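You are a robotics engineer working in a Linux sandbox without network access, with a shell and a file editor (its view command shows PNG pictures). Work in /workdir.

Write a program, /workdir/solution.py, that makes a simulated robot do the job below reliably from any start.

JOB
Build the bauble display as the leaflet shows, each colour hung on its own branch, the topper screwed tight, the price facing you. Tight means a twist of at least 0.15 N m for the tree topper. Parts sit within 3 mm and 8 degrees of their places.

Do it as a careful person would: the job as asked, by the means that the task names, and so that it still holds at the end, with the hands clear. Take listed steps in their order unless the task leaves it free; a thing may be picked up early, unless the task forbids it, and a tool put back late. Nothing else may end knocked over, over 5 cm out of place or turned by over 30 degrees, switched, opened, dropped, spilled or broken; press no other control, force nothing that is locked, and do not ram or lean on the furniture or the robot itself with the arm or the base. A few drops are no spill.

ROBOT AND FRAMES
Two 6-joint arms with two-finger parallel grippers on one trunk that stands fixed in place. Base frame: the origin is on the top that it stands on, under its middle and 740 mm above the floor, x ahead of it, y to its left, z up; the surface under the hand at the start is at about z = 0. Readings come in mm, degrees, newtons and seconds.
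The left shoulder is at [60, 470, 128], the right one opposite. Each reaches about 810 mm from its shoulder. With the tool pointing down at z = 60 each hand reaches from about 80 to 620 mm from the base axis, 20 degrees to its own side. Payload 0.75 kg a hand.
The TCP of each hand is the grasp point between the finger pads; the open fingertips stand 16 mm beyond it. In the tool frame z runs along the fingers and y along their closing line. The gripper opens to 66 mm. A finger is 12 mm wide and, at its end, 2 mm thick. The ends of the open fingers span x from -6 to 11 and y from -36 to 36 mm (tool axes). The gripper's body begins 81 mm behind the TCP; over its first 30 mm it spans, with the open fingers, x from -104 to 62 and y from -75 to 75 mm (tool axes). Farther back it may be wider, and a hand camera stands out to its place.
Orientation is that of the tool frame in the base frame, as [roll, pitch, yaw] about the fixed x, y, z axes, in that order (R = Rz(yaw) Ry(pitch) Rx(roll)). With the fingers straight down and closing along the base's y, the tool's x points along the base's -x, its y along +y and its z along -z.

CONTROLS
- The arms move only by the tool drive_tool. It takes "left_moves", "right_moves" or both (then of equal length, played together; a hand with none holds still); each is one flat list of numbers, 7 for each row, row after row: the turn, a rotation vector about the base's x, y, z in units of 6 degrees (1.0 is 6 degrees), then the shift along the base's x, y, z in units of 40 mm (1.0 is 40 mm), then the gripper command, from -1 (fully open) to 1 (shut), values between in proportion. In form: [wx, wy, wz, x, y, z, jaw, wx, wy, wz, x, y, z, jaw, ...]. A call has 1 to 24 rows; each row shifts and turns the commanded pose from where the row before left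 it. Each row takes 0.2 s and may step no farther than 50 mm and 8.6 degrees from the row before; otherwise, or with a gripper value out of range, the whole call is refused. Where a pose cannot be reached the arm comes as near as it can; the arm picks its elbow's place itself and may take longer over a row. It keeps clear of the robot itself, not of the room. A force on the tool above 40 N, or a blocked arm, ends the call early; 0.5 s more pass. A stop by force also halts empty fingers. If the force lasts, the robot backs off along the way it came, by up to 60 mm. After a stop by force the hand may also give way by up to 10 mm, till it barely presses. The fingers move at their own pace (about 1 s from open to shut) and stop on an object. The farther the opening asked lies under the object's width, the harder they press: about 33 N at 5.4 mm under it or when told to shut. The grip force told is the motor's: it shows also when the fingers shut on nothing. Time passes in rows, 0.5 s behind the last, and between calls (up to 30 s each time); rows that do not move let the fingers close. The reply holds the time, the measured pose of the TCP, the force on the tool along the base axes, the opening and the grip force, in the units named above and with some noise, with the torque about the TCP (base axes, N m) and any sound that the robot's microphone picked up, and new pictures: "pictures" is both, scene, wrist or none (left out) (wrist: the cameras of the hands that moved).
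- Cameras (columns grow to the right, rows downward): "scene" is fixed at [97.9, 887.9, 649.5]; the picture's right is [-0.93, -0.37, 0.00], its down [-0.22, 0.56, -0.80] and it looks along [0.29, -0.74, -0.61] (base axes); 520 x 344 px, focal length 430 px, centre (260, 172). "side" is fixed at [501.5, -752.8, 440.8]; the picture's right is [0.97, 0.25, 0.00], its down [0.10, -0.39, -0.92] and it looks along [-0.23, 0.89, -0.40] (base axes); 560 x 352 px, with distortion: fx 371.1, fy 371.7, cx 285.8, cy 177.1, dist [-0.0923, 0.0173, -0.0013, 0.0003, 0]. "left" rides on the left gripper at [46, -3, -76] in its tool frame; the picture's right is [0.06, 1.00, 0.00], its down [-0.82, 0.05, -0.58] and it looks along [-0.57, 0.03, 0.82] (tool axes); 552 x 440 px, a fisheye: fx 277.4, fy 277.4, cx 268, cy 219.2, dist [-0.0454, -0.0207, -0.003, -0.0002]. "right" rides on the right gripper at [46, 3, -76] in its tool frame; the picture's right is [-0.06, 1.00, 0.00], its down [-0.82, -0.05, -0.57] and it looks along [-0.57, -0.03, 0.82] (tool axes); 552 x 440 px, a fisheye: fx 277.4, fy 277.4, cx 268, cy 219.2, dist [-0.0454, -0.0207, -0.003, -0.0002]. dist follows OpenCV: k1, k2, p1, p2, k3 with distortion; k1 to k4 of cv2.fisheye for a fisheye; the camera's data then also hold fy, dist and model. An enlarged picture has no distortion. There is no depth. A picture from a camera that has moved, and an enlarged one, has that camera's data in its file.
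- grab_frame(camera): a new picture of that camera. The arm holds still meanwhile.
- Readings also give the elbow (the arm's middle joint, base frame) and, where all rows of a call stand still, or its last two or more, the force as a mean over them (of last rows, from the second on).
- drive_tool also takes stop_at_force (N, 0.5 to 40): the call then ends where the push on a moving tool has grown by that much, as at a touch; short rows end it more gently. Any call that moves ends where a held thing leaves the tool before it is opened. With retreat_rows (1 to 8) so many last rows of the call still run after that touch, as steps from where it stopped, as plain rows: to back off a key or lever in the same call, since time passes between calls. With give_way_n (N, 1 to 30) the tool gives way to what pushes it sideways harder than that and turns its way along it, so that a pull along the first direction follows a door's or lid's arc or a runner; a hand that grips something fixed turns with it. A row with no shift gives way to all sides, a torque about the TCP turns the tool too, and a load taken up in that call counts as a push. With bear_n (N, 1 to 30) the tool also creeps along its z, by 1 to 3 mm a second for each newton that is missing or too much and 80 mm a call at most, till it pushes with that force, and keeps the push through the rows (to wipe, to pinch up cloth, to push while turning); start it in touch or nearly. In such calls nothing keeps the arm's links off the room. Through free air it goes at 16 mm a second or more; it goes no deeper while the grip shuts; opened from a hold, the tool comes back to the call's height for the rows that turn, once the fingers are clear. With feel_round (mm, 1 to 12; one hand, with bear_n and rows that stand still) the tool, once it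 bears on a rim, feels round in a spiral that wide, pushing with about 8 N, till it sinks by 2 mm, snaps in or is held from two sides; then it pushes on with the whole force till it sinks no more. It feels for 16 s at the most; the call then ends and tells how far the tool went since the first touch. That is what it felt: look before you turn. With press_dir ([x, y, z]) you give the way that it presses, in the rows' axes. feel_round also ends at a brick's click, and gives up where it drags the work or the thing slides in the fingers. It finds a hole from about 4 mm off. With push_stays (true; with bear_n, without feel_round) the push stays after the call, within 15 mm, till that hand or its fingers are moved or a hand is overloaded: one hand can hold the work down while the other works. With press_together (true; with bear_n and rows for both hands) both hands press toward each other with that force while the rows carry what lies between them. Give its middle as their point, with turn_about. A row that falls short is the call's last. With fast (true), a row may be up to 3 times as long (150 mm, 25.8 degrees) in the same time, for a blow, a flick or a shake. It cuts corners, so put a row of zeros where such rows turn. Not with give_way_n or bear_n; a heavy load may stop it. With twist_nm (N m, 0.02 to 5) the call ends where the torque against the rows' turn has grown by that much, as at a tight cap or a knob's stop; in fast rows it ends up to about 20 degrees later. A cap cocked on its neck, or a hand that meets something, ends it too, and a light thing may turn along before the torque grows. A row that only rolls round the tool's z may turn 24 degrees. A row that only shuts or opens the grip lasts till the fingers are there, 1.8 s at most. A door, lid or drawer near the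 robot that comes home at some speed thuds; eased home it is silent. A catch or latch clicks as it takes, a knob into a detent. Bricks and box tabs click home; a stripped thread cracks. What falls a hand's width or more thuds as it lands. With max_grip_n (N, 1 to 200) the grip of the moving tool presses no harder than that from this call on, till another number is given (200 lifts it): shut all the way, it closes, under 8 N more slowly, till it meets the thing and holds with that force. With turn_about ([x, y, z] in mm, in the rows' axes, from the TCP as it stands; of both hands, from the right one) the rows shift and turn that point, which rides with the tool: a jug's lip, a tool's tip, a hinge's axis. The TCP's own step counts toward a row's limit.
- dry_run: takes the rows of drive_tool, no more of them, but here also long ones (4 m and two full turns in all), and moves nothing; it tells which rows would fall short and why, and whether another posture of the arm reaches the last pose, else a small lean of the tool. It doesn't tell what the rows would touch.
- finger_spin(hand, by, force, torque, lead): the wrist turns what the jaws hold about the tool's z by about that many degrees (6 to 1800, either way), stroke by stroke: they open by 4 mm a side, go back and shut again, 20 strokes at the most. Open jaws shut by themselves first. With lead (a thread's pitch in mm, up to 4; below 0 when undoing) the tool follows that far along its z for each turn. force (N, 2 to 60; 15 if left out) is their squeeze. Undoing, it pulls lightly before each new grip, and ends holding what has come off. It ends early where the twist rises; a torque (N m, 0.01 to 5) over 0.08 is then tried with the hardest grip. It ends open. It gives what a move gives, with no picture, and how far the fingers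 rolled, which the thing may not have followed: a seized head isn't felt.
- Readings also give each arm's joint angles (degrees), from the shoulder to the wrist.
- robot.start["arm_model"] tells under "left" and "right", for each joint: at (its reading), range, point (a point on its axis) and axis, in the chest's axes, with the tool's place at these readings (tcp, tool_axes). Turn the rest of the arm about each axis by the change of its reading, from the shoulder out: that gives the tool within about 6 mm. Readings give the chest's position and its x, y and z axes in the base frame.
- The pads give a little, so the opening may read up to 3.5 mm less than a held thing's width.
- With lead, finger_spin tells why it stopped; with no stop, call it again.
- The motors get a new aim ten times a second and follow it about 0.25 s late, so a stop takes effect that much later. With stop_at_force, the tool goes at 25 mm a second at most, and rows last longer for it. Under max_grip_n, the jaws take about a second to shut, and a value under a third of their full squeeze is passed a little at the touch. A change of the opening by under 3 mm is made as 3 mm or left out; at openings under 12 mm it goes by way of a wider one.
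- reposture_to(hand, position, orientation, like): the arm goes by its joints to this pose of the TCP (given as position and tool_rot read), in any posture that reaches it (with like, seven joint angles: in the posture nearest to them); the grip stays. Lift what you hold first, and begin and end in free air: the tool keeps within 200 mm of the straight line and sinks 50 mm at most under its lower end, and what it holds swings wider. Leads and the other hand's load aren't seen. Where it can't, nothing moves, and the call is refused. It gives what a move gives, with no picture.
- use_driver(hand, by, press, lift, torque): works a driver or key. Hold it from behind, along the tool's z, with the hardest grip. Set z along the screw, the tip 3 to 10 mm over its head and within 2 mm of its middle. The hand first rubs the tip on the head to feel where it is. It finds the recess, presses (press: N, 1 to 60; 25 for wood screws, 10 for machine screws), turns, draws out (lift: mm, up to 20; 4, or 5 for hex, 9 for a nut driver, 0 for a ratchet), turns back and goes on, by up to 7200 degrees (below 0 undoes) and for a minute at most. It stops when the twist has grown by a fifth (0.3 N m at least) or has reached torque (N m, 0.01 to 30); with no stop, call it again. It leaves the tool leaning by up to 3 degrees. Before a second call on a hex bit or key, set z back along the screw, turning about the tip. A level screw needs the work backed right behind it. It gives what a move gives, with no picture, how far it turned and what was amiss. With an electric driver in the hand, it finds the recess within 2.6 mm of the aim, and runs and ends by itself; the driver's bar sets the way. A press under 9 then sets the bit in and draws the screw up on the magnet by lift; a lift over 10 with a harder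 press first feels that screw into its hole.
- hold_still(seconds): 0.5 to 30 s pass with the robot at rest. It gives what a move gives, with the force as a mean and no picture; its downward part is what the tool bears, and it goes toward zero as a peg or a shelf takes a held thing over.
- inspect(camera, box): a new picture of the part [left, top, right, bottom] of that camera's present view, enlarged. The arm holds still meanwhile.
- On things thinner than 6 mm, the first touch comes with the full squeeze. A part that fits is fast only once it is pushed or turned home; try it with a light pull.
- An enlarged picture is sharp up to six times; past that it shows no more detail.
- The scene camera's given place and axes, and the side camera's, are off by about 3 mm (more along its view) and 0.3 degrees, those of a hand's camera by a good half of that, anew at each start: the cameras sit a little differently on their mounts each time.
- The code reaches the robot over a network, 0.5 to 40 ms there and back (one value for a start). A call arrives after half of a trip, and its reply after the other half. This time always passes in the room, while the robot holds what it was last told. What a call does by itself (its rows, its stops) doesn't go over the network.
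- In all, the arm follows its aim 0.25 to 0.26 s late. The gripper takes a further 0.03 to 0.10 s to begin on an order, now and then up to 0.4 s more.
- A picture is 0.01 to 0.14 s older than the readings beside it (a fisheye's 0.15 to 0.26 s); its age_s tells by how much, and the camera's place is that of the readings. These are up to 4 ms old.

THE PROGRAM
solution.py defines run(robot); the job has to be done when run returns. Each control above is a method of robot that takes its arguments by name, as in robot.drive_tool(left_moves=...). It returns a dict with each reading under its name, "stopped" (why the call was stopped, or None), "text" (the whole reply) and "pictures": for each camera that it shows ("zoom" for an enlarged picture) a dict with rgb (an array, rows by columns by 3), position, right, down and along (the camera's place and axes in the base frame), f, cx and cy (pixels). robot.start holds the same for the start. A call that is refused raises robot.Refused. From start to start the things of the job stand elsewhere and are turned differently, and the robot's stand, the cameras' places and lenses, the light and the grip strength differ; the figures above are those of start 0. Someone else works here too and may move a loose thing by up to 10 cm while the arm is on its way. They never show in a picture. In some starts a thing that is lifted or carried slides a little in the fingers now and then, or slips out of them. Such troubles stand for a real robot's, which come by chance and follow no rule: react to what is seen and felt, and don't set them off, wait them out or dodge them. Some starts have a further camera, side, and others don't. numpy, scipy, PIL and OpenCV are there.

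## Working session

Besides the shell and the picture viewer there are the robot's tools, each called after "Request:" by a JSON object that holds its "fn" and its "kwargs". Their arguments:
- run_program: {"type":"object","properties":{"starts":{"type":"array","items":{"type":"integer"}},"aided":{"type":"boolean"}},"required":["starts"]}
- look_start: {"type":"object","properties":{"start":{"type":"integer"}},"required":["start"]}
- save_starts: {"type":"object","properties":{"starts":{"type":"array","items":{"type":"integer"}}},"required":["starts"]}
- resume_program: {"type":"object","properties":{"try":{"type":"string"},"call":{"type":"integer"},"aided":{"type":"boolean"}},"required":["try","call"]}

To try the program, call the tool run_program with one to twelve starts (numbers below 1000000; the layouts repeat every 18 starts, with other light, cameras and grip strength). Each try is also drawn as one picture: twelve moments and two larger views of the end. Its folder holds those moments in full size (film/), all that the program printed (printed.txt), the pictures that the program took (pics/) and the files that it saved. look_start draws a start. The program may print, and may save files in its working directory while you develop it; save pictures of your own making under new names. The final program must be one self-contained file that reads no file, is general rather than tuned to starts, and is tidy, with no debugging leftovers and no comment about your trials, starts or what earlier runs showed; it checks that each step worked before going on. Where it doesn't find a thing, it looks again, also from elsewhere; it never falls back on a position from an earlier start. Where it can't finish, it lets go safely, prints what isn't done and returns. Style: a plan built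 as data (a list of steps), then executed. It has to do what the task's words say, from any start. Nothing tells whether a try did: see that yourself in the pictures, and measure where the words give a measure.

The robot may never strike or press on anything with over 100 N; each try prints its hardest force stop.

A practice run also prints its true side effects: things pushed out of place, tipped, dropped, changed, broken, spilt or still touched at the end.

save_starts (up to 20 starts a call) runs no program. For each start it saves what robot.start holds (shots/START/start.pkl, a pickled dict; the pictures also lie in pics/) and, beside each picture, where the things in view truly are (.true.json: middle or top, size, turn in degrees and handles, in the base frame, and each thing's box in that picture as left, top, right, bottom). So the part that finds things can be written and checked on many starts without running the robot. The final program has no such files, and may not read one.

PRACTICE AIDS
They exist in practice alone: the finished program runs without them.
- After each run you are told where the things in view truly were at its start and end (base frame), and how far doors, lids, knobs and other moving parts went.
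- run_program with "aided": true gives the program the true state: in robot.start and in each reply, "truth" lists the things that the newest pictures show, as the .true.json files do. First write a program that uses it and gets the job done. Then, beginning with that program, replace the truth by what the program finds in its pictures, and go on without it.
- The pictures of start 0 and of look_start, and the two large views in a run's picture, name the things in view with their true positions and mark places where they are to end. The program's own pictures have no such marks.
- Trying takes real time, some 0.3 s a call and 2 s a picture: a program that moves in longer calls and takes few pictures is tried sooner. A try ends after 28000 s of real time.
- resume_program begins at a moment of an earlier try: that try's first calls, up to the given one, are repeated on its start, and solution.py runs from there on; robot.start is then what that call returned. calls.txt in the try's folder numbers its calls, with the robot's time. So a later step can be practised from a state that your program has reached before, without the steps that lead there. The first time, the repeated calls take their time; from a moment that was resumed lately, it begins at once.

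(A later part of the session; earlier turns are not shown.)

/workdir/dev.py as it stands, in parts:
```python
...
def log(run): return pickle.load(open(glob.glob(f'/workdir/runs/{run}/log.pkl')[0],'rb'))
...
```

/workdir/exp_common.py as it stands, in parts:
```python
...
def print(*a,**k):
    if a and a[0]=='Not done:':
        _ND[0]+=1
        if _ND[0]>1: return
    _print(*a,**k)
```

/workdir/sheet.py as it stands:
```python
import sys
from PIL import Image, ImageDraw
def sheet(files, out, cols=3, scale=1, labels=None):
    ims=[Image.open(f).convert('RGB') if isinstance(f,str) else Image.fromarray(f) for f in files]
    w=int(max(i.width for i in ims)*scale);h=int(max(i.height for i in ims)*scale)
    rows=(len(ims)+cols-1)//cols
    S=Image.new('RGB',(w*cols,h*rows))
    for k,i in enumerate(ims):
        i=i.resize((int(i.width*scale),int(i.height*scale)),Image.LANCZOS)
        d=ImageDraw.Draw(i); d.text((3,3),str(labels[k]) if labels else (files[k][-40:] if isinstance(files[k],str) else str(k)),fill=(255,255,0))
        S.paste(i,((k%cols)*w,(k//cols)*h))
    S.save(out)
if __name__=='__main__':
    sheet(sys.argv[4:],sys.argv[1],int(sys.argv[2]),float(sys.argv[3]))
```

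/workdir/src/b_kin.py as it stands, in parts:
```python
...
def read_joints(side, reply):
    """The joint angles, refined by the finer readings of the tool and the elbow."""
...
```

```bash
cat /tmp/bash_jobs.1000/10872230034c/stdout | sed -E 's/ \| (go|bl|pi) (9|10) -?90//g'
```

```text
0 calls 616 rows 3034 131s r topper [350. -20.] -20 | re 7 90 | re 7 90 | re 9 90 | re 10 90
1 calls 617 rows 2974 98s re 7 90 | re 7 90 | re 9 90 | re 10 90
3 calls 617 rows 3009 130s re 2 -86 | re 7 90 | re 7 -90 | re 10 90
4 calls 594 rows 2873 129s re 7 90 | re 7 90 | re 9 90 | re 10 90 | pi 8 90
5 calls 632 rows 3165 121s re 7 -90 | re 7 -90 | re 10 -90 | re 9 -90
6 calls 628 rows 3092 99s re 7 90 | re 7 90 | re 9 90 | re 10 90
8 calls 611 rows 3060 96s re 7 90 | re 6 90 | re 9 90 | re 9 90
9 calls 620 rows 2968 110s re 7 90 | re 7 90 | re 9 90 | re 10 90
10 calls 600 rows 2948 86s re 7 90 | re 7 90 | re 9 90 | re 10 90
12 calls 612 rows 2900 84s re 7 90 | re 7 90 | re 9 90 | re 10 90
14 calls 629 rows 3039 99s re 7 90 | re 7 90 | re 9 90 | re 10 90
15 calls 629 rows 3039 130s re 7 90 | re 5 90 | re 9 90 | re 8 90
16 calls 635 rows 3050 84s re 7 90 | re 7 90 | re 10 90 | re 10 90
17 calls 609 rows 2882 60s re 7 90 | re 7 90 | re 9 90 | re 10 90
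```

Request:
{"fn": "run_program", "kwargs": {"starts": [103,218,327,551,674,720,833,906,1018,1128,1238,1347]}}

```text
start 103: the program ran to its end; ended at 2072 s after 1439 calls; force stops 0; side effects: none; picture: runs/036_start103/film.png
truly, at the start (base frame, mm): marble base middle [406.0, 141.0, 141.0], turned -72.0 degrees; long sleeve middle [428.0, 24.0, 38.0], turned -89.0 degrees; longest branch middle [305.0, -213.0, 7.0], turned 5.0 degrees; hooked bauble middle [309.0, 472.0, 47.0], turned -93.0 degrees; hooked bauble middle [365.0, 409.0, 47.0], turned -93.0 degrees; hooked bauble middle [362.0, 349.0, 47.0], turned -93.0 degrees; hooked bauble middle [489.0, 461.0, 47.0], turned -93.0 degrees; short sleeve middle [176.0, 220.0, 18.0], turned -85.0 degrees; long branch middle [381.0, -150.0, 7.0], turned 3.0 degrees; hooked bauble middle [302.0, 353.0, 47.0], turned -93.0 degrees; hooked bauble middle [429.0, 465.0, 47.0], turned -93.0 degrees; short sleeve middle [286.0, 179.0, 18.0], turned -94.0 degrees; short branch middle [343.0, -99.0, 7.0], turned -1.0 degrees; hooked bauble middle [369.0, 469.0, 47.0], turned -93.0 degrees; hooked bauble middle [422.0, 345.0, 47.0], turned -93.0 degrees; short sleeve middle [344.0, 280.0, 18.0], turned -126.0 degrees
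truly, at the end (base frame, mm): marble base middle [413.0, 142.0, 141.0], turned -82.0 degrees; long sleeve middle [412.0, 143.0, 68.0], turned -158.0 degrees; longest branch middle [413.0, 142.0, 112.0], turned -87.0 degrees; hooked bauble middle [416.0, 78.0, 78.0], turned 3.0 degrees; hooked bauble middle [409.0, 206.0, 78.0], turned 1.0 degrees; hooked bauble middle [420.0, 21.0, 78.0], turned 4.0 degrees; hooked bauble middle [406.0, 263.0, 78.0], turned 4.0 degrees; short sleeve middle [412.0, 142.0, 137.0], turned 83.0 degrees; long branch middle [413.0, 143.0, 162.0], turned -174.0 degrees; hooked bauble middle [316.0, 132.0, 128.0], turned -83.0 degrees; hooked bauble middle [510.0, 153.0, 128.0], turned -83.0 degrees; short sleeve middle [412.0, 142.0, 237.0], turned -139.0 degrees; short branch middle [413.0, 142.0, 212.0], turned -85.0 degrees; hooked bauble middle [419.0, 67.0, 178.0], turned 4.0 degrees; hooked bauble middle [407.0, 216.0, 178.0], turned 5.0 degrees; short sleeve middle [413.0, 143.0, 187.0], turned 164.0 degrees
stand the price tag in the base, facing the robot: a place is out of the left hand's reach
stand the price tag in the base, facing the robot: a place is out of the left hand's reach
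stand the price tag in the base, facing the robot: the price tag does not go into its slot
stand the price tag in the base, facing the robot: a place is out of the left hand's reach

start 218: the program ran to its end; ended at 1860 s after 1288 calls; force stops 0; side effects: none; picture: runs/036_start218/film.png
truly, at the start (base frame, mm): marble base middle [393.0, 161.0, 141.0], turned -107.0 degrees; long sleeve middle [467.0, -25.0, 38.0], turned -104.0 degrees; longest branch middle [420.0, -227.0, 7.0], turned 10.0 degrees; hooked bauble middle [292.0, 482.0, 47.0], turned -88.0 degrees; hooked bauble middle [354.0, 424.0, 47.0], turned -88.0 degrees; hooked bauble middle [357.0, 364.0, 47.0], turned -88.0 degrees; hooked bauble middle [472.0, 489.0, 47.0], turned -88.0 degrees; short sleeve middle [185.0, 187.0, 18.0], turned -74.0 degrees; long branch middle [341.0, -160.0, 7.0], turned 0.0 degrees; hooked bauble middle [297.0, 362.0, 47.0], turned -88.0 degrees; hooked bauble middle [412.0, 486.0, 47.0], turned -88.0 degrees; short sleeve middle [261.0, 171.0, 18.0], turned -120.0 degrees; short branch middle [440.0, -108.0, 7.0], turned -2.0 degrees; hooked bauble middle [352.0, 484.0, 47.0], turned -88.0 degrees; hooked bauble middle [416.0, 367.0, 47.0], turned -88.0 degrees; short sleeve middle [267.0, 274.0, 18.0], turned -111.0 degrees
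truly, at the end (base frame, mm): marble base middle [381.0, 148.0, 141.0], turned -98.0 degrees; long sleeve middle [381.0, 149.0, 68.0], turned 158.0 degrees; longest branch middle [381.0, 148.0, 112.0], turned 85.0 degrees; hooked bauble middle [387.0, 214.0, 78.0], turned -7.0 degrees; hooked bauble middle [375.0, 84.0, 78.0], turned -2.0 degrees; hooked bauble middle [392.0, 270.0, 78.0], turned -5.0 degrees; hooked bauble middle [370.0, 27.0, 78.0], turned -5.0 degrees; short sleeve middle [381.0, 148.0, 187.0], turned 170.0 degrees; long branch middle [381.0, 149.0, 162.0], turned 171.0 degrees; hooked bauble middle [283.0, 164.0, 128.0], turned -98.0 degrees; hooked bauble middle [477.0, 134.0, 128.0], turned -100.0 degrees; short sleeve middle [381.0, 148.0, 237.0], turned 144.0 degrees; short branch middle [381.0, 148.0, 212.0], turned 78.0 degrees; hooked bauble middle [366.0, 76.0, 178.0], turned -12.0 degrees; hooked bauble middle [396.0, 221.0, 178.0], turned -12.0 degrees; short sleeve middle [381.0, 148.0, 137.0], turned -149.0 degrees

start 327: the program ran to its end; ended at 1759 s after 1251 calls; force stops 0; side effects: none; picture: runs/036_start327/film.png
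truly, at the start (base frame, mm): marble base middle [390.0, 156.0, 141.0], turned -105.0 degrees; long sleeve middle [487.0, 25.0, 38.0], turned -75.0 degrees; longest branch middle [263.0, -239.0, 7.0], turned 15.0 degrees; hooked bauble middle [291.0, 451.0, 47.0], turned -91.0 degrees; hooked bauble middle [349.0, 390.0, 47.0], turned -91.0 degrees; hooked bauble middle [348.0, 330.0, 47.0], turned -91.0 degrees; hooked bauble middle [470.0, 447.0, 47.0], turned -91.0 degrees; short sleeve middle [237.0, 267.0, 18.0], turned -97.0 degrees; long branch middle [361.0, -159.0, 7.0], turned -1.0 degrees; hooked bauble middle [288.0, 331.0, 47.0], turned -91.0 degrees; hooked bauble middle [410.0, 448.0, 47.0], turned -91.0 degrees; short sleeve middle [206.0, 174.0, 18.0], turned -73.0 degrees; short branch middle [315.0, -104.0, 7.0], turned -3.0 degrees; hooked bauble middle [351.0, 450.0, 47.0], turned -91.0 degrees; hooked bauble middle [408.0, 328.0, 47.0], turned -91.0 degrees; short sleeve middle [275.0, 208.0, 18.0], turned -81.0 degrees
truly, at the end (base frame, mm): marble base middle [380.0, 142.0, 141.0], turned -97.0 degrees; long sleeve middle [380.0, 142.0, 68.0], turned -170.0 degrees; longest branch middle [380.0, 142.0, 112.0], turned 86.0 degrees; hooked bauble middle [384.0, 207.0, 78.0], turned -4.0 degrees; hooked bauble middle [375.0, 78.0, 78.0], turned -4.0 degrees; hooked bauble middle [388.0, 264.0, 78.0], turned -4.0 degrees; hooked bauble middle [371.0, 20.0, 78.0], turned -4.0 degrees; short sleeve middle [380.0, 142.0, 137.0], turned -155.0 degrees; long branch middle [380.0, 142.0, 162.0], turned 172.0 degrees; hooked bauble middle [283.0, 155.0, 128.0], turned -98.0 degrees; hooked bauble middle [477.0, 129.0, 128.0], turned -98.0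 degrees; short sleeve middle [380.0, 142.0, 187.0], turned -130.0 degrees; short branch middle [380.0, 142.0, 212.0], turned -100.0 degrees; hooked bauble middle [393.0, 214.0, 178.0], turned -9.0 degrees; hooked bauble middle [367.0, 70.0, 178.0], turned -10.0 degrees; short sleeve middle [380.0, 142.0, 237.0], turned -137.0 degrees

start 551: the program ran to its end; ended at 1733 s after 1195 calls; force stops 0; side effects: none; picture: runs/036_start551/film.png
truly, at the start (base frame, mm): marble base middle [350.0, 154.0, 141.0], turned -104.0 degrees; long sleeve middle [442.0, 31.0, 38.0], turned -97.0 degrees; longest branch middle [278.0, -204.0, 7.0], turned 2.0 degrees; hooked bauble middle [231.0, 492.0, 47.0], turned -91.0 degrees; hooked bauble middle [290.0, 431.0, 47.0], turned -91.0 degrees; hooked bauble middle [288.0, 371.0, 47.0], turned -91.0 degrees; hooked bauble middle [411.0, 488.0, 47.0], turned -91.0 degrees; short sleeve middle [202.0, 145.0, 18.0], turned -81.0 degrees; long branch middle [348.0, -158.0, 7.0], turned 0.0 degrees; hooked bauble middle [228.0, 372.0, 47.0], turned -91.0 degrees; hooked bauble middle [351.0, 489.0, 47.0], turned -91.0 degrees; short sleeve middle [210.0, 93.0, 18.0], turned -115.0 degrees; short branch middle [364.0, -92.0, 7.0], turned -1.0 degrees; hooked bauble middle [291.0, 491.0, 47.0], turned -91.0 degrees; hooked bauble middle [348.0, 369.0, 47.0], turned -91.0 degrees; short sleeve middle [232.0, 272.0, 18.0], turned -126.0 degrees
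truly, at the end (base frame, mm): marble base middle [351.0, 154.0, 141.0], turned -105.0 degrees; long sleeve middle [351.0, 154.0, 68.0], turned 134.0 degrees; longest branch middle [351.0, 153.0, 112.0], turned 76.0 degrees; hooked bauble middle [367.0, 216.0, 78.0], turned -14.0 degrees; hooked bauble middle [334.0, 90.0, 78.0], turned -12.0 degrees; hooked bauble middle [381.0, 271.0, 78.0], turned -14.0 degrees; hooked bauble middle [320.0, 34.0, 78.0], turned -14.0 degrees; short sleeve middle [351.0, 154.0, 187.0], turned -130.0 degrees; long branch middle [351.0, 154.0, 162.0], turned 166.0 degrees; hooked bauble middle [256.0, 177.0, 128.0], turned -106.0 degrees; hooked bauble middle [447.0, 130.0, 128.0], turned -104.0 degrees; short sleeve middle [351.0, 154.0, 237.0], turned -147.0 degrees; short branch middle [351.0, 154.0, 212.0], turned -105.0 degrees; hooked bauble middle [332.0, 82.0, 178.0], turned -15.0 degrees; hooked bauble middle [370.0, 225.0, 178.0], turned -14.0 degrees; short sleeve middle [350.0, 154.0, 137.0], turned 131.0 degrees

start 674: the program ran to its end; ended at 1531 s after 1018 calls; force stops 0; side effects: none; picture: runs/036_start674/film.png
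truly, at the start (base frame, mm): marble base middle [395.0, 146.0, 141.0], turned -78.0 degrees; long sleeve middle [407.0, 14.0, 38.0], turned -68.0 degrees; longest branch middle [397.0, -251.0, 7.0], turned 1.0 degrees; hooked bauble middle [215.0, 469.0, 47.0], turned -93.0 degrees; hooked bauble middle [272.0, 406.0, 47.0], turned -93.0 degrees; hooked bauble middle [269.0, 346.0, 47.0], turned -93.0 degrees; hooked bauble middle [395.0, 460.0, 47.0], turned -93.0 degrees; short sleeve middle [200.0, 204.0, 18.0], turned -116.0 degrees; long branch middle [427.0, -186.0, 7.0], turned 12.0 degrees; hooked bauble middle [209.0, 349.0, 47.0], turned -93.0 degrees; hooked bauble middle [335.0, 463.0, 47.0], turned -93.0 degrees; short sleeve middle [222.0, 252.0, 18.0], turned -74.0 degrees; short branch middle [381.0, -108.0, 7.0], turned 1.0 degrees; hooked bauble middle [275.0, 466.0, 47.0], turned -93.0 degrees; hooked bauble middle [329.0, 343.0, 47.0], turned -93.0 degrees; short sleeve middle [359.0, 263.0, 18.0], turned -60.0 degrees
truly, at the end (base frame, mm): marble base middle [395.0, 145.0, 141.0], turned -78.0 degrees; long sleeve middle [394.0, 145.0, 68.0], turned -37.0 degrees; longest branch middle [395.0, 145.0, 112.0], turned -78.0 degrees; hooked bauble middle [408.0, 81.0, 78.0], turned 12.0 degrees; hooked bauble middle [381.0, 208.0, 78.0], turned 12.0 degrees; hooked bauble middle [420.0, 24.0, 78.0], turned 12.0 degrees; hooked bauble middle [426.0, 276.0, 15.0], turned 173.0 degrees; short sleeve middle [395.0, 145.0, 187.0], turned 163.0 degrees; long branch middle [395.0, 145.0, 162.0], turned -169.0 degrees; hooked bauble middle [209.0, 349.0, 47.0], turned -93.0 degrees; hooked bauble middle [335.0, 463.0, 47.0], turned -93.0 degrees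; short sleeve middle [395.0, 145.0, 137.0], turned -143.0 degrees; short branch middle [395.0, 145.0, 212.0], turned 100.0 degrees; hooked bauble middle [275.0, 466.0, 47.0], turned -93.0 degrees; hooked bauble middle [329.0, 343.0, 47.0], turned -93.0 degrees; short sleeve middle [394.0, 145.0, 237.0], turned -116.0 degrees
hang a red bauble on the longest branch, 122 mm from the post: the red bauble does not hang on the longest branch
hang a red bauble on the longest branch, 122 mm from the post: there is no room to take the red bauble
hang a red bauble on the longest branch, 122 mm from the post: there is no room to take the red bauble
hang a red bauble on the longest branch, 122 mm from the post: there is no room to take the red bauble
hang a red bauble on the longest branch, 122 mm from the post: there is no room to take the red bauble
hang a red bauble on the longest branch, 122 mm from the post: there is no room to take the red bauble
Stopped: it has gone wrong too often
Not done: hang a red bauble on the longest branch, 122 mm from the post

start 720: the program ran to its end; ended at 1724 s after 1202 calls; force stops 0; side effects: none; picture: runs/036_start720/film.png
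truly, at the start (base frame, mm): marble base middle [373.0, 154.0, 141.0], turned -82.0 degrees; long sleeve middle [444.0, -2.0, 38.0], turned -101.0 degrees; longest branch middle [346.0, -242.0, 7.0], turned 13.0 degrees; hooked bauble middle [256.0, 486.0, 47.0], turned -98.0 degrees; hooked bauble middle [307.0, 418.0, 47.0], turned -98.0 degrees; hooked bauble middle [299.0, 359.0, 47.0], turned -98.0 degrees; hooked bauble middle [434.0, 462.0, 47.0], turned -98.0 degrees; short sleeve middle [158.0, 228.0, 18.0], turned -79.0 degrees; long branch middle [376.0, -155.0, 7.0], turned -4.0 degrees; hooked bauble middle [240.0, 367.0, 47.0], turned -98.0 degrees; hooked bauble middle [375.0, 470.0, 47.0], turned -98.0 degrees; short sleeve middle [355.0, 278.0, 18.0], turned -93.0 degrees; short branch middle [357.0, -102.0, 7.0], turned -1.0 degrees; hooked bauble middle [315.0, 478.0, 47.0], turned -98.0 degrees; hooked bauble middle [359.0, 351.0, 47.0], turned -98.0 degrees; short sleeve middle [401.0, 270.0, 18.0], turned -54.0 degrees
truly, at the end (base frame, mm): marble base middle [373.0, 154.0, 141.0], turned -82.0 degrees; long sleeve middle [373.0, 153.0, 68.0], turned -97.0 degrees; longest branch middle [373.0, 153.0, 112.0], turned 97.0 degrees; hooked bauble middle [365.0, 218.0, 78.0], turned 7.0 degrees; hooked bauble middle [381.0, 89.0, 78.0], turned 7.0 degrees; hooked bauble middle [357.0, 274.0, 78.0], turned 8.0 degrees; hooked bauble middle [389.0, 33.0, 78.0], turned 8.0 degrees; short sleeve middle [373.0, 153.0, 137.0], turned 30.0 degrees; long branch middle [373.0, 154.0, 162.0], turned -171.0 degrees; hooked bauble middle [470.0, 169.0, 128.0], turned -80.0 degrees; hooked bauble middle [277.0, 138.0, 128.0], turned -82.0 degrees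; short sleeve middle [373.0, 153.0, 187.0], turned -138.0 degrees; short branch middle [373.0, 154.0, 212.0], turned -80.0 degrees; hooked bauble middle [386.0, 81.0, 178.0], turned 10.0 degrees; hooked bauble middle [360.0, 226.0, 178.0], turned 10.0 degrees; short sleeve middle [373.0, 153.0, 237.0], turned 40.0 degrees

start 833: the program ran to its end; ended at 1788 s after 1241 calls; force stops 0; side effects: none; picture: runs/036_start833/film.png
truly, at the start (base frame, mm): marble base middle [382.0, 138.0, 141.0], turned -85.0 degrees; long sleeve middle [379.0, 25.0, 38.0], turned -63.0 degrees; longest branch middle [291.0, -253.0, 7.0], turned 12.0 degrees; hooked bauble middle [254.0, 455.0, 47.0], turned -89.0 degrees; hooked bauble middle [316.0, 397.0, 47.0], turned -89.0 degrees; hooked bauble middle [317.0, 337.0, 47.0], turned -89.0 degrees; hooked bauble middle [434.0, 460.0, 47.0], turned -89.0 degrees; short sleeve middle [165.0, 170.0, 18.0], turned -74.0 degrees; long branch middle [297.0, -165.0, 7.0], turned -7.0 degrees; hooked bauble middle [257.0, 335.0, 47.0], turned -89.0 degrees; hooked bauble middle [374.0, 458.0, 47.0], turned -89.0 degrees; short sleeve middle [257.0, 269.0, 18.0], turned -110.0 degrees; short branch middle [389.0, -106.0, 7.0], turned 0.0 degrees; hooked bauble middle [314.0, 457.0, 47.0], turned -89.0 degrees; hooked bauble middle [377.0, 338.0, 47.0], turned -89.0 degrees; short sleeve middle [342.0, 247.0, 18.0], turned -82.0 degrees
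truly, at the end (base frame, mm): marble base middle [385.0, 139.0, 141.0], turned -91.0 degrees; long sleeve middle [384.0, 139.0, 68.0], turned -165.0 degrees; longest branch middle [385.0, 139.0, 112.0], turned -91.0 degrees; hooked bauble middle [384.0, 76.0, 78.0], turned -1.0 degrees; hooked bauble middle [387.0, 205.0, 78.0], turned -1.0 degrees; hooked bauble middle [382.0, 18.0, 78.0], turned -1.0 degrees; hooked bauble middle [388.0, 261.0, 78.0], turned -1.0 degrees; short sleeve middle [384.0, 139.0, 187.0], turned -139.0 degrees; long branch middle [385.0, 139.0, 162.0], turned 178.0 degrees; hooked bauble middle [483.0, 135.0, 128.0], turned -92.0 degrees; hooked bauble middle [287.0, 143.0, 128.0], turned -92.0 degrees; short sleeve middle [385.0, 139.0, 137.0], turned 113.0 degrees; short branch middle [385.0, 139.0, 212.0], turned 87.0 degrees; hooked bauble middle [389.0, 213.0, 178.0], turned -3.0 degrees; hooked bauble middle [380.0, 66.0, 178.0], turned -3.0 degrees; short sleeve middle [385.0, 140.0, 237.0], turned -147.0 degrees

start 906: the program ran to its end; ended at 1608 s after 1075 calls; force stops 2, the hardest at 42 N; side effects: none; picture: runs/036_start906/film.png
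truly, at the start (base frame, mm): marble base middle [402.0, 157.0, 141.0], turned -81.0 degrees; long sleeve middle [486.0, 24.0, 38.0], turned -92.0 degrees; longest branch middle [389.0, -253.0, 7.0], turned 4.0 degrees; hooked bauble middle [246.0, 486.0, 47.0], turned -95.0 degrees; hooked bauble middle [300.0, 421.0, 47.0], turned -95.0 degrees; hooked bauble middle [295.0, 361.0, 47.0], turned -95.0 degrees; hooked bauble middle [426.0, 469.0, 47.0], turned -95.0 degrees; short sleeve middle [189.0, 267.0, 18.0], turned -98.0 degrees; long branch middle [282.0, -151.0, 7.0], turned -3.0 degrees; hooked bauble middle [235.0, 367.0, 47.0], turned -95.0 degrees; hooked bauble middle [366.0, 475.0, 47.0], turned -95.0 degrees; short sleeve middle [262.0, 287.0, 18.0], turned -95.0 degrees; short branch middle [365.0, -105.0, 7.0], turned 0.0 degrees; hooked bauble middle [306.0, 480.0, 47.0], turned -95.0 degrees; hooked bauble middle [354.0, 355.0, 47.0], turned -95.0 degrees; short sleeve middle [214.0, 170.0, 18.0], turned -93.0 degrees
truly, at the end (base frame, mm): marble base middle [358.0, 293.0, 147.0], turned -156.0 degrees; long sleeve middle [359.0, 300.0, 74.0], turned 100.0 degrees; longest branch middle [358.0, 296.0, 118.0], turned 24.0 degrees; hooked bauble middle [413.0, 320.0, 87.0], turned -66.0 degrees; hooked bauble middle [303.0, 270.0, 81.0], turned -65.0 degrees; hooked bauble middle [462.0, 343.0, 89.0], turned -67.0 degrees; hooked bauble middle [253.0, 248.0, 79.0], turned -63.0 degrees; short sleeve middle [359.0, 294.0, 143.0], turned 61.0 degrees; long branch middle [358.0, 291.0, 168.0], turned 115.0 degrees; hooked bauble middle [502.0, 134.0, 14.0], turned -158.0 degrees; hooked bauble middle [363.0, 502.0, 47.0], turned -86.0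 degrees; short sleeve middle [358.0, 289.0, 193.0], turned 123.0 degrees; short branch middle [358.0, 287.0, 218.0], turned 28.0 degrees; hooked bauble middle [302.0, 501.0, 47.0], turned -86.0 degrees; hooked bauble middle [312.0, 423.0, 26.0], turned -146.0 degrees; short sleeve middle [358.0, 285.0, 243.0], turned 142.0 degrees
hang a gold bauble on the long branch, 98 mm from the post: the gold bauble has slipped out of the left hand
hang a gold bauble on the long branch, 98 mm from the post: the left hand was stopped on its way
hang a gold bauble on the long branch, 98 mm from the post: the base is nowhere to be seen
hang a gold bauble on the long branch, 98 mm from the post: the base is nowhere to be seen
hang a gold bauble on the long branch, 98 mm from the post: the left hand was stopped on its way
hang a gold bauble on the long branch, 98 mm from the post: the left hand was stopped on its way
Stopped: it has gone wrong too often
Not done: hang a gold bauble on the long branch, 98 mm from the post

start 1018: the program ran to its end; ended at 1690 s after 1163 calls; force stops 0; side effects: none; picture: runs/036_start1018/film.png
truly, at the start (base frame, mm): marble base middle [368.0, 154.0, 141.0], turned -84.0 degrees; long sleeve middle [462.0, 52.0, 38.0], turned -96.0 degrees; longest branch middle [341.0, -246.0, 7.0], turned -16.0 degrees; hooked bauble middle [269.0, 483.0, 47.0], turned -89.0 degrees; hooked bauble middle [330.0, 425.0, 47.0], turned -89.0 degrees; hooked bauble middle [331.0, 365.0, 47.0], turned -89.0 degrees; hooked bauble middle [449.0, 487.0, 47.0], turned -89.0 degrees; short sleeve middle [253.0, 151.0, 18.0], turned -88.0 degrees; long branch middle [351.0, -162.0, 7.0], turned -3.0 degrees; hooked bauble middle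 [271.0, 363.0, 47.0], turned -89.0 degrees; hooked bauble middle [389.0, 486.0, 47.0], turned -89.0 degrees; short sleeve middle [224.0, 245.0, 18.0], turned -87.0 degrees; short branch middle [382.0, -107.0, 7.0], turned -6.0 degrees; hooked bauble middle [329.0, 485.0, 47.0], turned -89.0 degrees; hooked bauble middle [391.0, 366.0, 47.0], turned -89.0 degrees; short sleeve middle [419.0, 286.0, 18.0], turned -66.0 degrees
truly, at the end (base frame, mm): marble base middle [368.0, 155.0, 141.0], turned -85.0 degrees; long sleeve middle [367.0, 155.0, 68.0], turned 155.0 degrees; longest branch middle [367.0, 154.0, 112.0], turned 96.0 degrees; hooked bauble middle [374.0, 90.0, 78.0], turned 6.0 degrees; hooked bauble middle [361.0, 219.0, 78.0], turned 6.0 degrees; hooked bauble middle [379.0, 32.0, 78.0], turned 6.0 degrees; hooked bauble middle [355.0, 275.0, 78.0], turned 6.0 degrees; short sleeve middle [367.0, 155.0, 187.0], turned -69.0 degrees; long branch middle [368.0, 155.0, 162.0], turned -175.0 degrees; hooked bauble middle [269.0, 146.0, 128.0], turned -85.0 degrees; hooked bauble middle [465.0, 163.0, 128.0], turned -85.0 degrees; short sleeve middle [367.0, 155.0, 137.0], turned -129.0 degrees; short branch middle [367.0, 154.0, 212.0], turned -87.0 degrees; hooked bauble middle [363.0, 229.0, 178.0], turned 4.0 degrees; hooked bauble middle [372.0, 80.0, 178.0], turned 4.0 degrees; short sleeve middle [368.0, 155.0, 237.0], turned 26.0 degrees

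start 1128: the program ran to its end; ended at 208 s after 154 calls; force stops 0; side effects: none; picture: runs/036_start1128/film.png
truly, at the start (base frame, mm): marble base middle [406.0, 134.0, 141.0], turned -90.0 degrees; long sleeve middle [496.0, -16.0, 38.0], turned -103.0 degrees; longest branch middle [479.0, -240.0, 7.0], turned -6.0 degrees; hooked bauble middle [276.0, 478.0, 47.0], turned -97.0 degrees; hooked bauble middle [328.0, 411.0, 47.0], turned -97.0 degrees; hooked bauble middle [320.0, 351.0, 47.0], turned -97.0 degrees; hooked bauble middle [454.0, 456.0, 47.0], turned -97.0 degrees; short sleeve middle [236.0, 263.0, 18.0], turned -82.0 degrees; long branch middle [426.0, -165.0, 7.0], turned 10.0 degrees; hooked bauble middle [261.0, 359.0, 47.0], turned -97.0 degrees; hooked bauble middle [395.0, 463.0, 47.0], turned -97.0 degrees; short sleeve middle [277.0, 218.0, 18.0], turned -85.0 degrees; short branch middle [403.0, -95.0, 7.0], turned 2.0 degrees; hooked bauble middle [335.0, 470.0, 47.0], turned -97.0 degrees; hooked bauble middle [380.0, 344.0, 47.0], turned -97.0 degrees; short sleeve middle [387.0, 268.0, 18.0], turned -101.0 degrees
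truly, at the end (base frame, mm): marble base middle [406.0, 134.0, 141.0], turned -90.0 degrees; long sleeve middle [496.0, -16.0, 38.0], turned -103.0 degrees; longest branch middle [479.0, -240.0, 7.0], turned -6.0 degrees; hooked bauble middle [276.0, 478.0, 47.0], turned -97.0 degrees; hooked bauble middle [328.0, 411.0, 47.0], turned -97.0 degrees; hooked bauble middle [320.0, 351.0, 47.0], turned -97.0 degrees; hooked bauble middle [454.0, 456.0, 47.0], turned -97.0 degrees; short sleeve middle [236.0, 263.0, 18.0], turned -82.0 degrees; long branch middle [426.0, -165.0, 7.0], turned 10.0 degrees; hooked bauble middle [261.0, 359.0, 47.0], turned -97.0 degrees; hooked bauble middle [395.0, 463.0, 47.0], turned -97.0 degrees; short sleeve middle [277.0, 218.0, 18.0], turned -85.0 degrees; short branch middle [403.0, -95.0, 7.0], turned 2.0 degrees; hooked bauble middle [335.0, 470.0, 47.0], turned -97.0 degrees; hooked bauble middle [380.0, 344.0, 47.0], turned -97.0 degrees; short sleeve middle [387.0, 268.0, 18.0], turned -101.0 degrees
Stopped: not found: longest branch
Not done: stand the price tag in the base, facing the robot

start 1238: the program ran to its end; ended at 1795 s after 1290 calls; force stops 0; side effects: none; picture: runs/036_start1238/film.png
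truly, at the start (base frame, mm): marble base middle [359.0, 119.0, 141.0], turned -90.0 degrees; long sleeve middle [419.0, 19.0, 38.0], turned -65.0 degrees; longest branch middle [439.0, -246.0, 7.0], turned -2.0 degrees; hooked bauble middle [259.0, 471.0, 47.0], turned -87.0 degrees; hooked bauble middle [323.0, 414.0, 47.0], turned -87.0 degrees; hooked bauble middle [326.0, 354.0, 47.0], turned -87.0 degrees; hooked bauble middle [439.0, 481.0, 47.0], turned -87.0 degrees; short sleeve middle [185.0, 202.0, 18.0], turned -129.0 degrees; long branch middle [309.0, -175.0, 7.0], turned 5.0 degrees; hooked bauble middle [266.0, 351.0, 47.0], turned -87.0 degrees; hooked bauble middle [379.0, 478.0, 47.0], turned -87.0 degrees; short sleeve middle [177.0, 125.0, 18.0], turned -90.0 degrees; short branch middle [347.0, -105.0, 7.0], turned 1.0 degrees; hooked bauble middle [319.0, 474.0, 47.0], turned -87.0 degrees; hooked bauble middle [386.0, 358.0, 47.0], turned -87.0 degrees; short sleeve middle [261.0, 258.0, 18.0], turned -127.0 degrees
truly, at the end (base frame, mm): marble base middle [357.0, 117.0, 141.0], turned -93.0 degrees; long sleeve middle [357.0, 118.0, 68.0], turned -80.0 degrees; longest branch middle [357.0, 117.0, 112.0], turned 88.0 degrees; hooked bauble middle [355.0, 53.0, 78.0], turned 0.0 degrees; hooked bauble middle [359.0, 184.0, 78.0], turned -3.0 degrees; hooked bauble middle [353.0, -4.0, 78.0], turned -2.0 degrees; hooked bauble middle [361.0, 239.0, 79.0], turned -2.0 degrees; short sleeve middle [357.0, 117.0, 187.0], turned 156.0 degrees; long branch middle [357.0, 117.0, 162.0], turned 179.0 degrees; hooked bauble middle [266.0, 118.0, 128.0], turned -89.0 degrees; hooked bauble middle [458.0, 116.0, 128.0], turned -89.0 degrees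; short sleeve middle [357.0, 117.0, 237.0], turned -125.0 degrees; short branch middle [357.0, 117.0, 212.0], turned -89.0 degrees; hooked bauble middle [318.0, 479.0, 46.0], turned -81.0 degrees; hooked bauble middle [358.0, 43.0, 178.0], turned 1.0 degrees; short sleeve middle [357.0, 117.0, 137.0], turned 137.0 degrees
hang a blue bauble on the short branch, 74 mm from the post: the blue bauble's hook does not get over the rod
hang a blue bauble on the short branch, 74 mm from the post: the blue bauble's hook does not get over the rod
hang a blue bauble on the short branch, 74 mm from the post: there is no room to take the blue bauble
hang a blue bauble on the short branch, 74 mm from the post: there is no room to take the blue bauble
hang a blue bauble on the short branch, 74 mm from the post: there is no room to take the blue bauble
hang a blue bauble on the short branch, 74 mm from the post: there is no room to take the blue bauble
hang a blue bauble on the short branch, 74 mm from the post: there is no room to take the blue bauble
hang a blue bauble on the short branch, 74 mm from the post: there is no room to take the blue bauble
Stopped: it has gone wrong too often
Not done: hang a blue bauble on the short branch, 74 mm from the post

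start 1347: the program ran to its end; ended at 1485 s after 997 calls; force stops 3, the hardest at 51 N; side effects: dtree topper is still touched; dtree bauble is still touched; dtree branch is still touched; picture: runs/036_start1347/film.png
truly, at the start (base frame, mm): marble base middle [388.0, 99.0, 141.0], turned -90.0 degrees; long sleeve middle [467.0, -32.0, 38.0], turned -83.0 degrees; longest branch middle [249.0, -224.0, 7.0], turned -1.0 degrees; hooked bauble middle [232.0, 459.0, 47.0], turned -86.0 degrees; hooked bauble middle [296.0, 404.0, 47.0], turned -86.0 degrees; hooked bauble middle [301.0, 344.0, 47.0], turned -86.0 degrees; hooked bauble middle [412.0, 473.0, 47.0], turned -86.0 degrees; short sleeve middle [216.0, 167.0, 18.0], turned -93.0 degrees; long branch middle [384.0, -171.0, 7.0], turned 4.0 degrees; hooked bauble middle [241.0, 340.0, 47.0], turned -86.0 degrees; hooked bauble middle [352.0, 468.0, 47.0], turned -86.0 degrees; short sleeve middle [284.0, 228.0, 18.0], turned -53.0 degrees; short branch middle [297.0, -114.0, 7.0], turned -4.0 degrees; hooked bauble middle [292.0, 464.0, 47.0], turned -86.0 degrees; hooked bauble middle [361.0, 349.0, 47.0], turned -86.0 degrees; short sleeve middle [420.0, 210.0, 18.0], turned -60.0 degrees
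truly, at the end (base frame, mm): marble base middle [276.0, 355.0, 169.0], turned 14.0 degrees; long sleeve middle [290.0, 344.0, 97.0], turned -60.0 degrees; longest branch middle [282.0, 350.0, 140.0], turned -164.0 degrees; hooked bauble middle [226.0, 333.0, 98.0], turned 110.0 degrees; hooked bauble middle [341.0, 369.0, 116.0], turned 127.0 degrees; hooked bauble middle [-27.0, 50.0, 21.0], turned -82.0 degrees; hooked bauble middle [282.0, -12.0, 15.0], turned -128.0 degrees; short sleeve middle [268.0, 362.0, 213.0], turned -59.0 degrees; long branch middle [272.0, 358.0, 189.0], turned -77.0 degrees; hooked bauble middle [146.0, 351.0, 15.0], turned 21.0 degrees; hooked bauble middle [350.0, 476.0, 47.0], turned -85.0 degrees; short sleeve middle [277.0, 354.0, 165.0], turned 30.0 degrees; short branch middle [263.0, 366.0, 237.0], turned 16.0 degrees; hooked bauble middle [290.0, 471.0, 47.0], turned -85.0 degrees; hooked bauble middle [448.0, 427.0, 21.0], turned -53.0 degrees; short sleeve middle [258.0, 370.0, 261.0], turned 132.0 degrees
hang a red bauble on the longest branch, 122 mm from the post: the left hand was stopped on its way
hang a red bauble on the longest branch, 122 mm from the post: the red bauble has slipped out of the left hand
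hang a red bauble on the longest branch, 122 mm from the post: the left hand was stopped on its way
hang a red bauble on the longest branch, 122 mm from the post: the left hand was stopped on its way
hang a red bauble on the longest branch, 122 mm from the post: the left hand was stopped on its way
hang a red bauble on the longest branch, 122 mm from the post: the base is nowhere to be seen
Stopped: it has gone wrong too often
Not done: hang a red bauble on the longest branch, 122 mm from the post
```

```bash
cd /workdir && for r in 906 1347; do echo == $r; grep -n -m1 TROUBLE runs/036_start$r/notes.txt | cut -d: -f1 > /tmp/n; n=$(cat /tmp/n); sed -n "$((n-12)),$((n+14))p" runs/036_start$r/notes.txt | cut -c1-150; done
```

```text
== 906
964 match red bauble pic157 sup 0.84/198 [-0.0 0.1 -0.0 0.2 -0.0 -0.0]
964 match longest branch pic157 sup 0.97/72 [-0.0 0.1 0.2 -0.0 -0.1 -0.0]
964 rod -0.4 [-2.3 48.1]
968 match longest branch pic158 sup 0.92/130 [-0.1 -0.2 -0.3 -0.0 -0.1 0.0]
968 match red bauble pic158 sup 0.87/221 [0.5 0.0 0.5 0.1 -0.2 -1.1]
968 hung -0.1 [-0.1 0.2 -1.1] 90
969 == mark s16
978 match gold bauble pic159 sup 0.85/241 [0.1 -0.3 0.3 0.2 -0.1 -0.9]
981 match gold bauble pic160 sup 0.88/241 [-0.1 0.0 -0.1 0.5 -0.0 0.1]
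986 take gold bauble [0.9 -0.7 0.4] 1.0
989 match gold bauble pic161 sup 0.73/201 [0.6 -0.6 -0.1 -0.7 -0.6 -0.0]
989 dry go 10 90
991 TROUBLE the gold bauble has slipped out of the left hand
994 base in sup 0.40/50 [398.6 166.0] -80.4
995 base in sup 0.75/76 [402.2 151.7] -81.5
1000 view base pic164 sup 0.82/107 [0.1 0.3 0.1 0.0 -0.0 0.1]
1004 match gold bauble pic165 sup 1.00/3 [-0.1 0.8 0.0 0.0 -0.0 0.0]
1009 match gold bauble pic166 sup 0.11/192 [-3.1 -0.0 -3.0 0.7 -1.2 0.0]
1010 STOP True None
1010 TROUBLE the left hand was stopped on its way
1013 base in sup 0.42/50 [398.8 164.5] -81.8
1016 view base pic168 sup 0.05/291 [-7.9 39.0 -0.1 -0.0 -0.0 -4.7]
1019 base in sup 0.13/86 [447.2 232.9] -135.2
1022 view base pic170 sup 0.04/251 [-8.6 38.3 0.0 -0.0 -0.0 0.2]
1025 base in sup 0.45/60 [359.2 302.1] -65.0
1030 view base pic172 sup 0.42/57 [2.5 -5.3 0.0 0.0 0.0 0.6]
1033 base in sup 0.31/64 [412.9 243.0] -31.6
== 1347
907 match longest branch pic152 sup 0.95/79 [0.1 -0.0 -0.1 0.0 0.0 -0.1]
907 rod 0.1 [0.6 46.1]
911 match longest branch pic153 sup 0.92/109 [-0.1 -0.1 0.2 0.1 0.0 -0.4]
911 match red bauble pic153 sup 0.82/246 [-0.7 -0.4 0.6 -0.1 0.9 -0.3]
911 hung -0.3 [0.1 -0.9 -0.3] 90
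912 == mark s15
918 match red bauble pic154 sup 0.73/244 [0.4 -1.1 0.2 0.1 -0.1 -0.0]
921 match red bauble pic155 sup 0.64/251 [-0.3 0.5 0.6 0.0 0.2 0.9]
926 take red bauble [-0.2 0.4 -0.2] 1.0
929 match red bauble pic156 sup 0.74/204 [-0.6 -0.7 -0.2 -0.7 0.5 -0.1]
929 dry re 9 90
933 STOP True None
933 TROUBLE the left hand was stopped on its way
935 base in sup 0.65/60 [395.4 101.2] -90.8
938 view base pic158 sup 0.13/38 [-2.7 -47.9 0.1 0.0 -0.0 -4.0]
941 base in sup 0.11/76 [351.2 256.4] -66.8
944 view base pic160 sup 0.00/48 [0.0 0.0 0.0 0.0 0.0 0.0]
945 TROUBLE the red bauble has slipped out of the left hand
948 base in sup 0.06/64 [208.5 145.9] -87.2
949 base in sup 0.29/68 [307.8 -60.9] -73.4
953 view base pic163 sup 0.02/324 [-9.5 32.2 -0.0 -0.0 -0.0 0.4]
954 STOP False stopped in row 4 (left hand): the force on the tool passed its limit at 40 N (the readings are from after the stop); the commanded pose
954 TROUBLE the left hand was stopped on its way
957 base in sup 0.40/60 [326.6 249.9] -131.0
958 base in sup 0.39/82 [333.3 232.5] -44.4
961 view base pic166 sup 0.05/236 [73.7 -25.5 0.3 0.0 -0.0 -4.1]
962 STOP False stopped in row 4 (left hand): the force on the tool passed its limit at 51 N (the readings are from after the stop); the commanded pose
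```

```bash
cd /workdir && cat > t50.py <<'EOF'
from off import *
run=sys.argv[1]; L=log(run)
for n in range(int(sys.argv[2]),int(sys.argv[3])+1):
    c,k,r=L[n]
    if c!='drive_tool': continue
    side='left' if 'left_moves' in k else 'right'
    print(n,len(k[side+'_moves'])//7,'rows t',r['clock'],np.array(r[side+'_position']),'q',read_joints(side,r),'F',np.array(r[side+'_contact_force']),'w',r[side+'_grip_width'],[(a,str(b)[:330]) for a,b in r.items() if 'reach' in a or 'note' in a])
EOF
python t50.py 036_start906 1005 1012; python t50.py 036_start1347 927 937
```

```text
1005 5 rows t 1533.9 [346.1 138.5 329.6] q [-60.3  28.2  33.   30.3 123.5 -71.2] F [ -9.7  19.7 -15.2] w 66.1 []
1006 4 rows t 1535.4 [310.2 107.2 348.6] q [-65.3  24.9  33.3  25.8 119.5 -75.3] F [ 11.  -22.5  16.9] w 66.1 []
1007 6 rows t 1537.1 [396.   96.  289.2] q [-55.9  43.   12.5  23.7 121.4 -76.6] F [-1.5 -0.2  3.6] w 66.1 []
1010 12 rows t 1539.3 [399.6  97.2 290. ] q [-55.5  42.7  12.9  23.6 120.7 -74.3] F [-2.2  3.   0.3] w 66.1 [('left hand out of reach, approached as far as the arm can', 'row 1 (row 1: the arm is stretched; short by 11.0 mm and 2.0 degrees)')]
1011 1 rows t 1540.0 [399.6  97.1 291.2] q [-55.5  42.7  12.6  23.6 120.7 -74.3] F [-2.5  2.5 -1.1] w 66.1 []
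1012 1 rows t 1540.8 [ 223.7 -283.2  248.7] q [ 51.5 -26.3 111.9  -3.4  86.2  35.3] F [-1.4 -1.6 -2.3] w 42.3 []
927 6 rows t 1398.8 [409.1 487.6 132.2] q [ 25.9   9.4 109.4 -43.4  83.2 124.7] F [ 1.5 -1.1 -8.1] w 1.0 []
930 14 rows t 1411.7 [430.5 394.4 348.3] q [-22.5   5.   62.9  22.4 108.4  45.8] F [ 1.8  0.3 -7.3] w 1.0 []
931 18 rows t 1415.8 [319.3 -33.9 429.3] q [-79.5  18.   55.9  65.   64.  -33.3] F [-2.5 15.2 -7. ] w 1.0 []
932 11 rows t 1418.5 [374.7 -71.7 280.5] q [-72.4  50.3  13.4  42.9  87.1 -73.9] F [-1.9  5.8  0.8] w 1.0 []
933 7 rows t 1419.3 [374.  -73.4 273.1] q [-72.4  50.9  13.2  42.5  87.4 -73.9] F [-1.   5.9  0.5] w 1.0 [('left hand out of reach, approached as far as the arm can', 'row 1 (row 1: the arm is stretched; short by 17.0 mm and 3.0 degrees)')]
934 1 rows t 1420.0 [ 232.  -281.5  249.1] q [ 53.  -25.5 111.5  -6.9  85.3  31.3] F [4.7 5.6 2.6] w 19.6 []
936 16 rows t 1424.1 [355.  231.4 301.2] q [-35.9  -1.3  78.2  -5.8  93.2  40.9] F [ 14.  -10.5   7.5] w 2.4 []
```

```bash
cd /workdir && python t50.py 036_start906 987 993; python - <<'EOF'
from dev import *
L=log('036_start906'); print(L[991][2]['text'][:500])
EOF
for r in 674; do echo == $r; grep -n -m1 TROUBLE runs/036_start$r/notes.txt | cut -d: -f1 > /tmp/n; n=$(cat /tmp/n); sed -n "$((n-21)),$((n+8))p" runs/036_start$r/notes.txt | cut -c1-150; done
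```

```text
987 6 rows t 1507.7 [234.6 375.4 131.1] q [  9.1 -25.  142.6 -38.2  78.4 120.6] F [ 1.8  0.9 -9.4] w 1.0 []
990 8 rows t 1511.7 [375.1 319.4 220.3] q [-11.2  -9.9 106.9 -26.7  74.1  77.6] F [-9.9  3.3 -5.2] w 1.0 []
991 8 rows t 1514.3 [532.5 197.4 198.1] q [-20.4  23.6  69.2 -29.   69.   72.9] F [ 7.4 -3.5  3.8] w 0.0 []
992 1 rows t 1515.2 [532.5 197.5 198.1] q [-20.4  23.6  69.2 -29.   69.   72.9] F [ 7.8 -2.5  2.9] w 15.0 []
993 1 rows t 1516.0 [ 223.7 -283.2  248.7] q [ 51.5 -26.3 111.9  -3.4  86.2  35.3] F [-0.7 -1.4 -2.7] w 42.3 []
clock: 1514.3
left_position: [532.5, 197.4, 198.1]
left_tool_rot: [172.2, 32.8, 90.6]
left_contact_force: [7.4, -3.5, 3.8]
left_ft_torque: [0.14, 0.16, -0.05]
left_grip_width: 0.0
left_grip_force: 25.5
left_joint angles: [20.4, 23.6, 0.0, 69.2, 29.0, 69.0, -72.9]
left_elbow: [224.0, 409.1, 379.1]
right_position: [223.7, -283.2, 248.7]
right_tool_rot: [178.0, 8.6, -164.0]
right_contact_force: [-0.4, -2.4, -2.8]
right_ft_torque: [0.13, -0.06, 0.01]
right_grip_width: 42.3
right_grip_force: 0.0
righ
== 674
928 take red bauble [1.6 0.4 3.1] 0.3
931 match red bauble pic151 sup 0.74/196 [0.7 -0.5 0.1 -0.6 -0.8 0.0]
931 dry re 9 -90
936 match red bauble pic152 sup 0.68/105 [1.0 1.1 -0.1 1.1 -1.2 0.0]
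936 match longest branch pic152 sup 0.94/108 [1.3 0.1 0.9 -0.0 -0.1 -0.1]
936 rod -35.0 [15.1 40.0]
940 match red bauble pic153 sup 0.67/121 [0.1 0.7 -0.1 0.8 -0.1 -0.0]
940 match longest branch pic153 sup 0.87/150 [0.2 -0.0 -0.0 -0.1 -0.2 0.1]
940 rod -1.5 [16.7 37.3]
944 hook [0.4 -1.1 -2.2]
946 match red bauble pic154 sup 0.73/177 [-0.2 0.7 -0.4 0.8 0.3 -0.0]
946 match longest branch pic154 sup 0.95/76 [-0.2 0.3 -0.6 0.1 0.3 -0.3]
946 rod -0.2 [1.0 46.3]
947 hook [0.0 -0.9 -1.6]
949 match red bauble pic155 sup 0.75/182 [0.1 1.2 -0.1 1.4 -0.1 -0.0]
949 match longest branch pic155 sup 0.93/76 [-0.0 0.0 -0.7 -0.1 -0.1 0.0]
949 rod -0.3 [1.2 46.5]
953 match longest branch pic156 sup 0.99/111 [-0.3 -0.1 0.8 0.1 0.1 0.1]
953 match red bauble pic156 sup 0.06/213 [4.0 -5.6 -0.0 -1.0 -3.0 -0.2]
955 match longest branch pic157 sup 0.99/110 [-0.4 -0.1 0.1 0.0 0.0 -0.1]
955 match red bauble pic157 sup 0.07/215 [3.6 -5.6 -0.0 -1.1 -2.6 -0.2]
955 TROUBLE the red bauble does not hang on the longest branch
959 base in sup 0.63/78 [398.5 143.2] -78.5
963 view base pic159 sup 0.84/111 [-0.1 -0.1 0.1 0.0 0.0 -0.0]
966 match red bauble pic160 sup 0.14/253 [1.5 3.8 1.1 12.1 1.0 0.2]
971 match red bauble pic161 sup 0.14/183 [6.8 -7.5 1.2 -0.0 -0.0 -0.0]
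976 match red bauble pic162 sup 0.07/221 [4.1 9.9 1.8 -0.0 -0.0 -0.0]
976 MISS None
987 FOUND red bauble [411.3 270.9 19.9] 109.0
988 TROUBLE there is no room to take the red bauble
```

```bash
cd /workdir && cat ov2.py | head -30; S=0.7 python ov2.py 036_start674:151,153,155,156; python t50.py 036_start674 922 929;  python t50.py 036_start674 947 951
```

```text
# ov2.py RUN:idx,idx RUN:idx ...
from dev import *
import cv2
from sheet import sheet
ims=[]; names=[]
for a in sys.argv[1:]:
    run,idx=a.split(':'); P,X=pickle.load(open(f'/workdir/runs/{run}/pics.pkl','rb'))
    for i in map(int,idx.split(',')):
        im=np.clip(raw(P[i][0])['rgb']/P[i][1]*1.25,0,255).astype(np.uint8).copy()
        if not os.environ.get('RAW'):
          for k,uv,found in X['fits']:
            if k==i:
                for (u,v),f in zip(uv,found): cv2.circle(im,(int(u*16),int(v*16)),14,(0,255,255) if f else (255,0,255),-1,cv2.LINE_AA,4)
        ims.append(im); names.append(run.split('start')[1]+':%d'%i)
n=len(ims); sheet(ims,'v/a.png',min(n,3 if n<=6 else 4),float(os.environ.get('S',0.75 if n<=6 else 0.6)),names)
922 4 rows t 1413.5 [394.  471.8 100.8] q [ 19.3   9.2 111.6 -33.8  78.4 117.9] F [2.5 2.4 5.6] w 14.9 []
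925 3 rows t 1416.0 [395.9 466.3  93.9] q [ 17.9  10.9 110.6 -33.   78.7 119.2] F [-11.8  -3.9  -0.5] w 14.9 []
926 1 rows t 1416.7 [396.2 464.8  91.6] q [ 17.6  11.4 110.5 -32.9  78.7 120.4] F [-11.9  -3.7  -0.8] w 14.9 []
927 1 rows t 1417.6 [396.6 465.   92.1] q [ 17.5  11.5 110.1 -32.7  79.  120.3] F [-11.1  -2.8   0.1] w 0.3 []
928 2 rows t 1418.5 [396.6 465.   92.1] q [ 17.5  11.5 110.1 -32.7  79.  120.3] F [-10.7  -3.6  -1.5] w 0.3 []
929 6 rows t 1420.2 [396.8 465.6 133.9] q [ 17.4   7.6 106.4 -31.8  85.  115.8] F [-1.  -0.8 -8.5] w 0.3 []
947 1 rows t 1441.0 [367.4 263.9 133.9] q [-50.9  -4.7 122.4  43.2  52.7 -86.5] F [ 0.  -5.7 11.5] w 0.3 []
950 1 rows t 1443.8 [367.  263.5 133.9] q [-51.1  -4.8 122.4  43.3  52.7 -86.5] F [-1.6  0.1  0.4] w 8.7 []
951 2 rows t 1444.7 [356.5 260.8 147.6] q [-52.9  -6.6 121.5  41.7  56.2 -85.5] F [ 0.9 -0.1 -8.3] w 8.7 []
```

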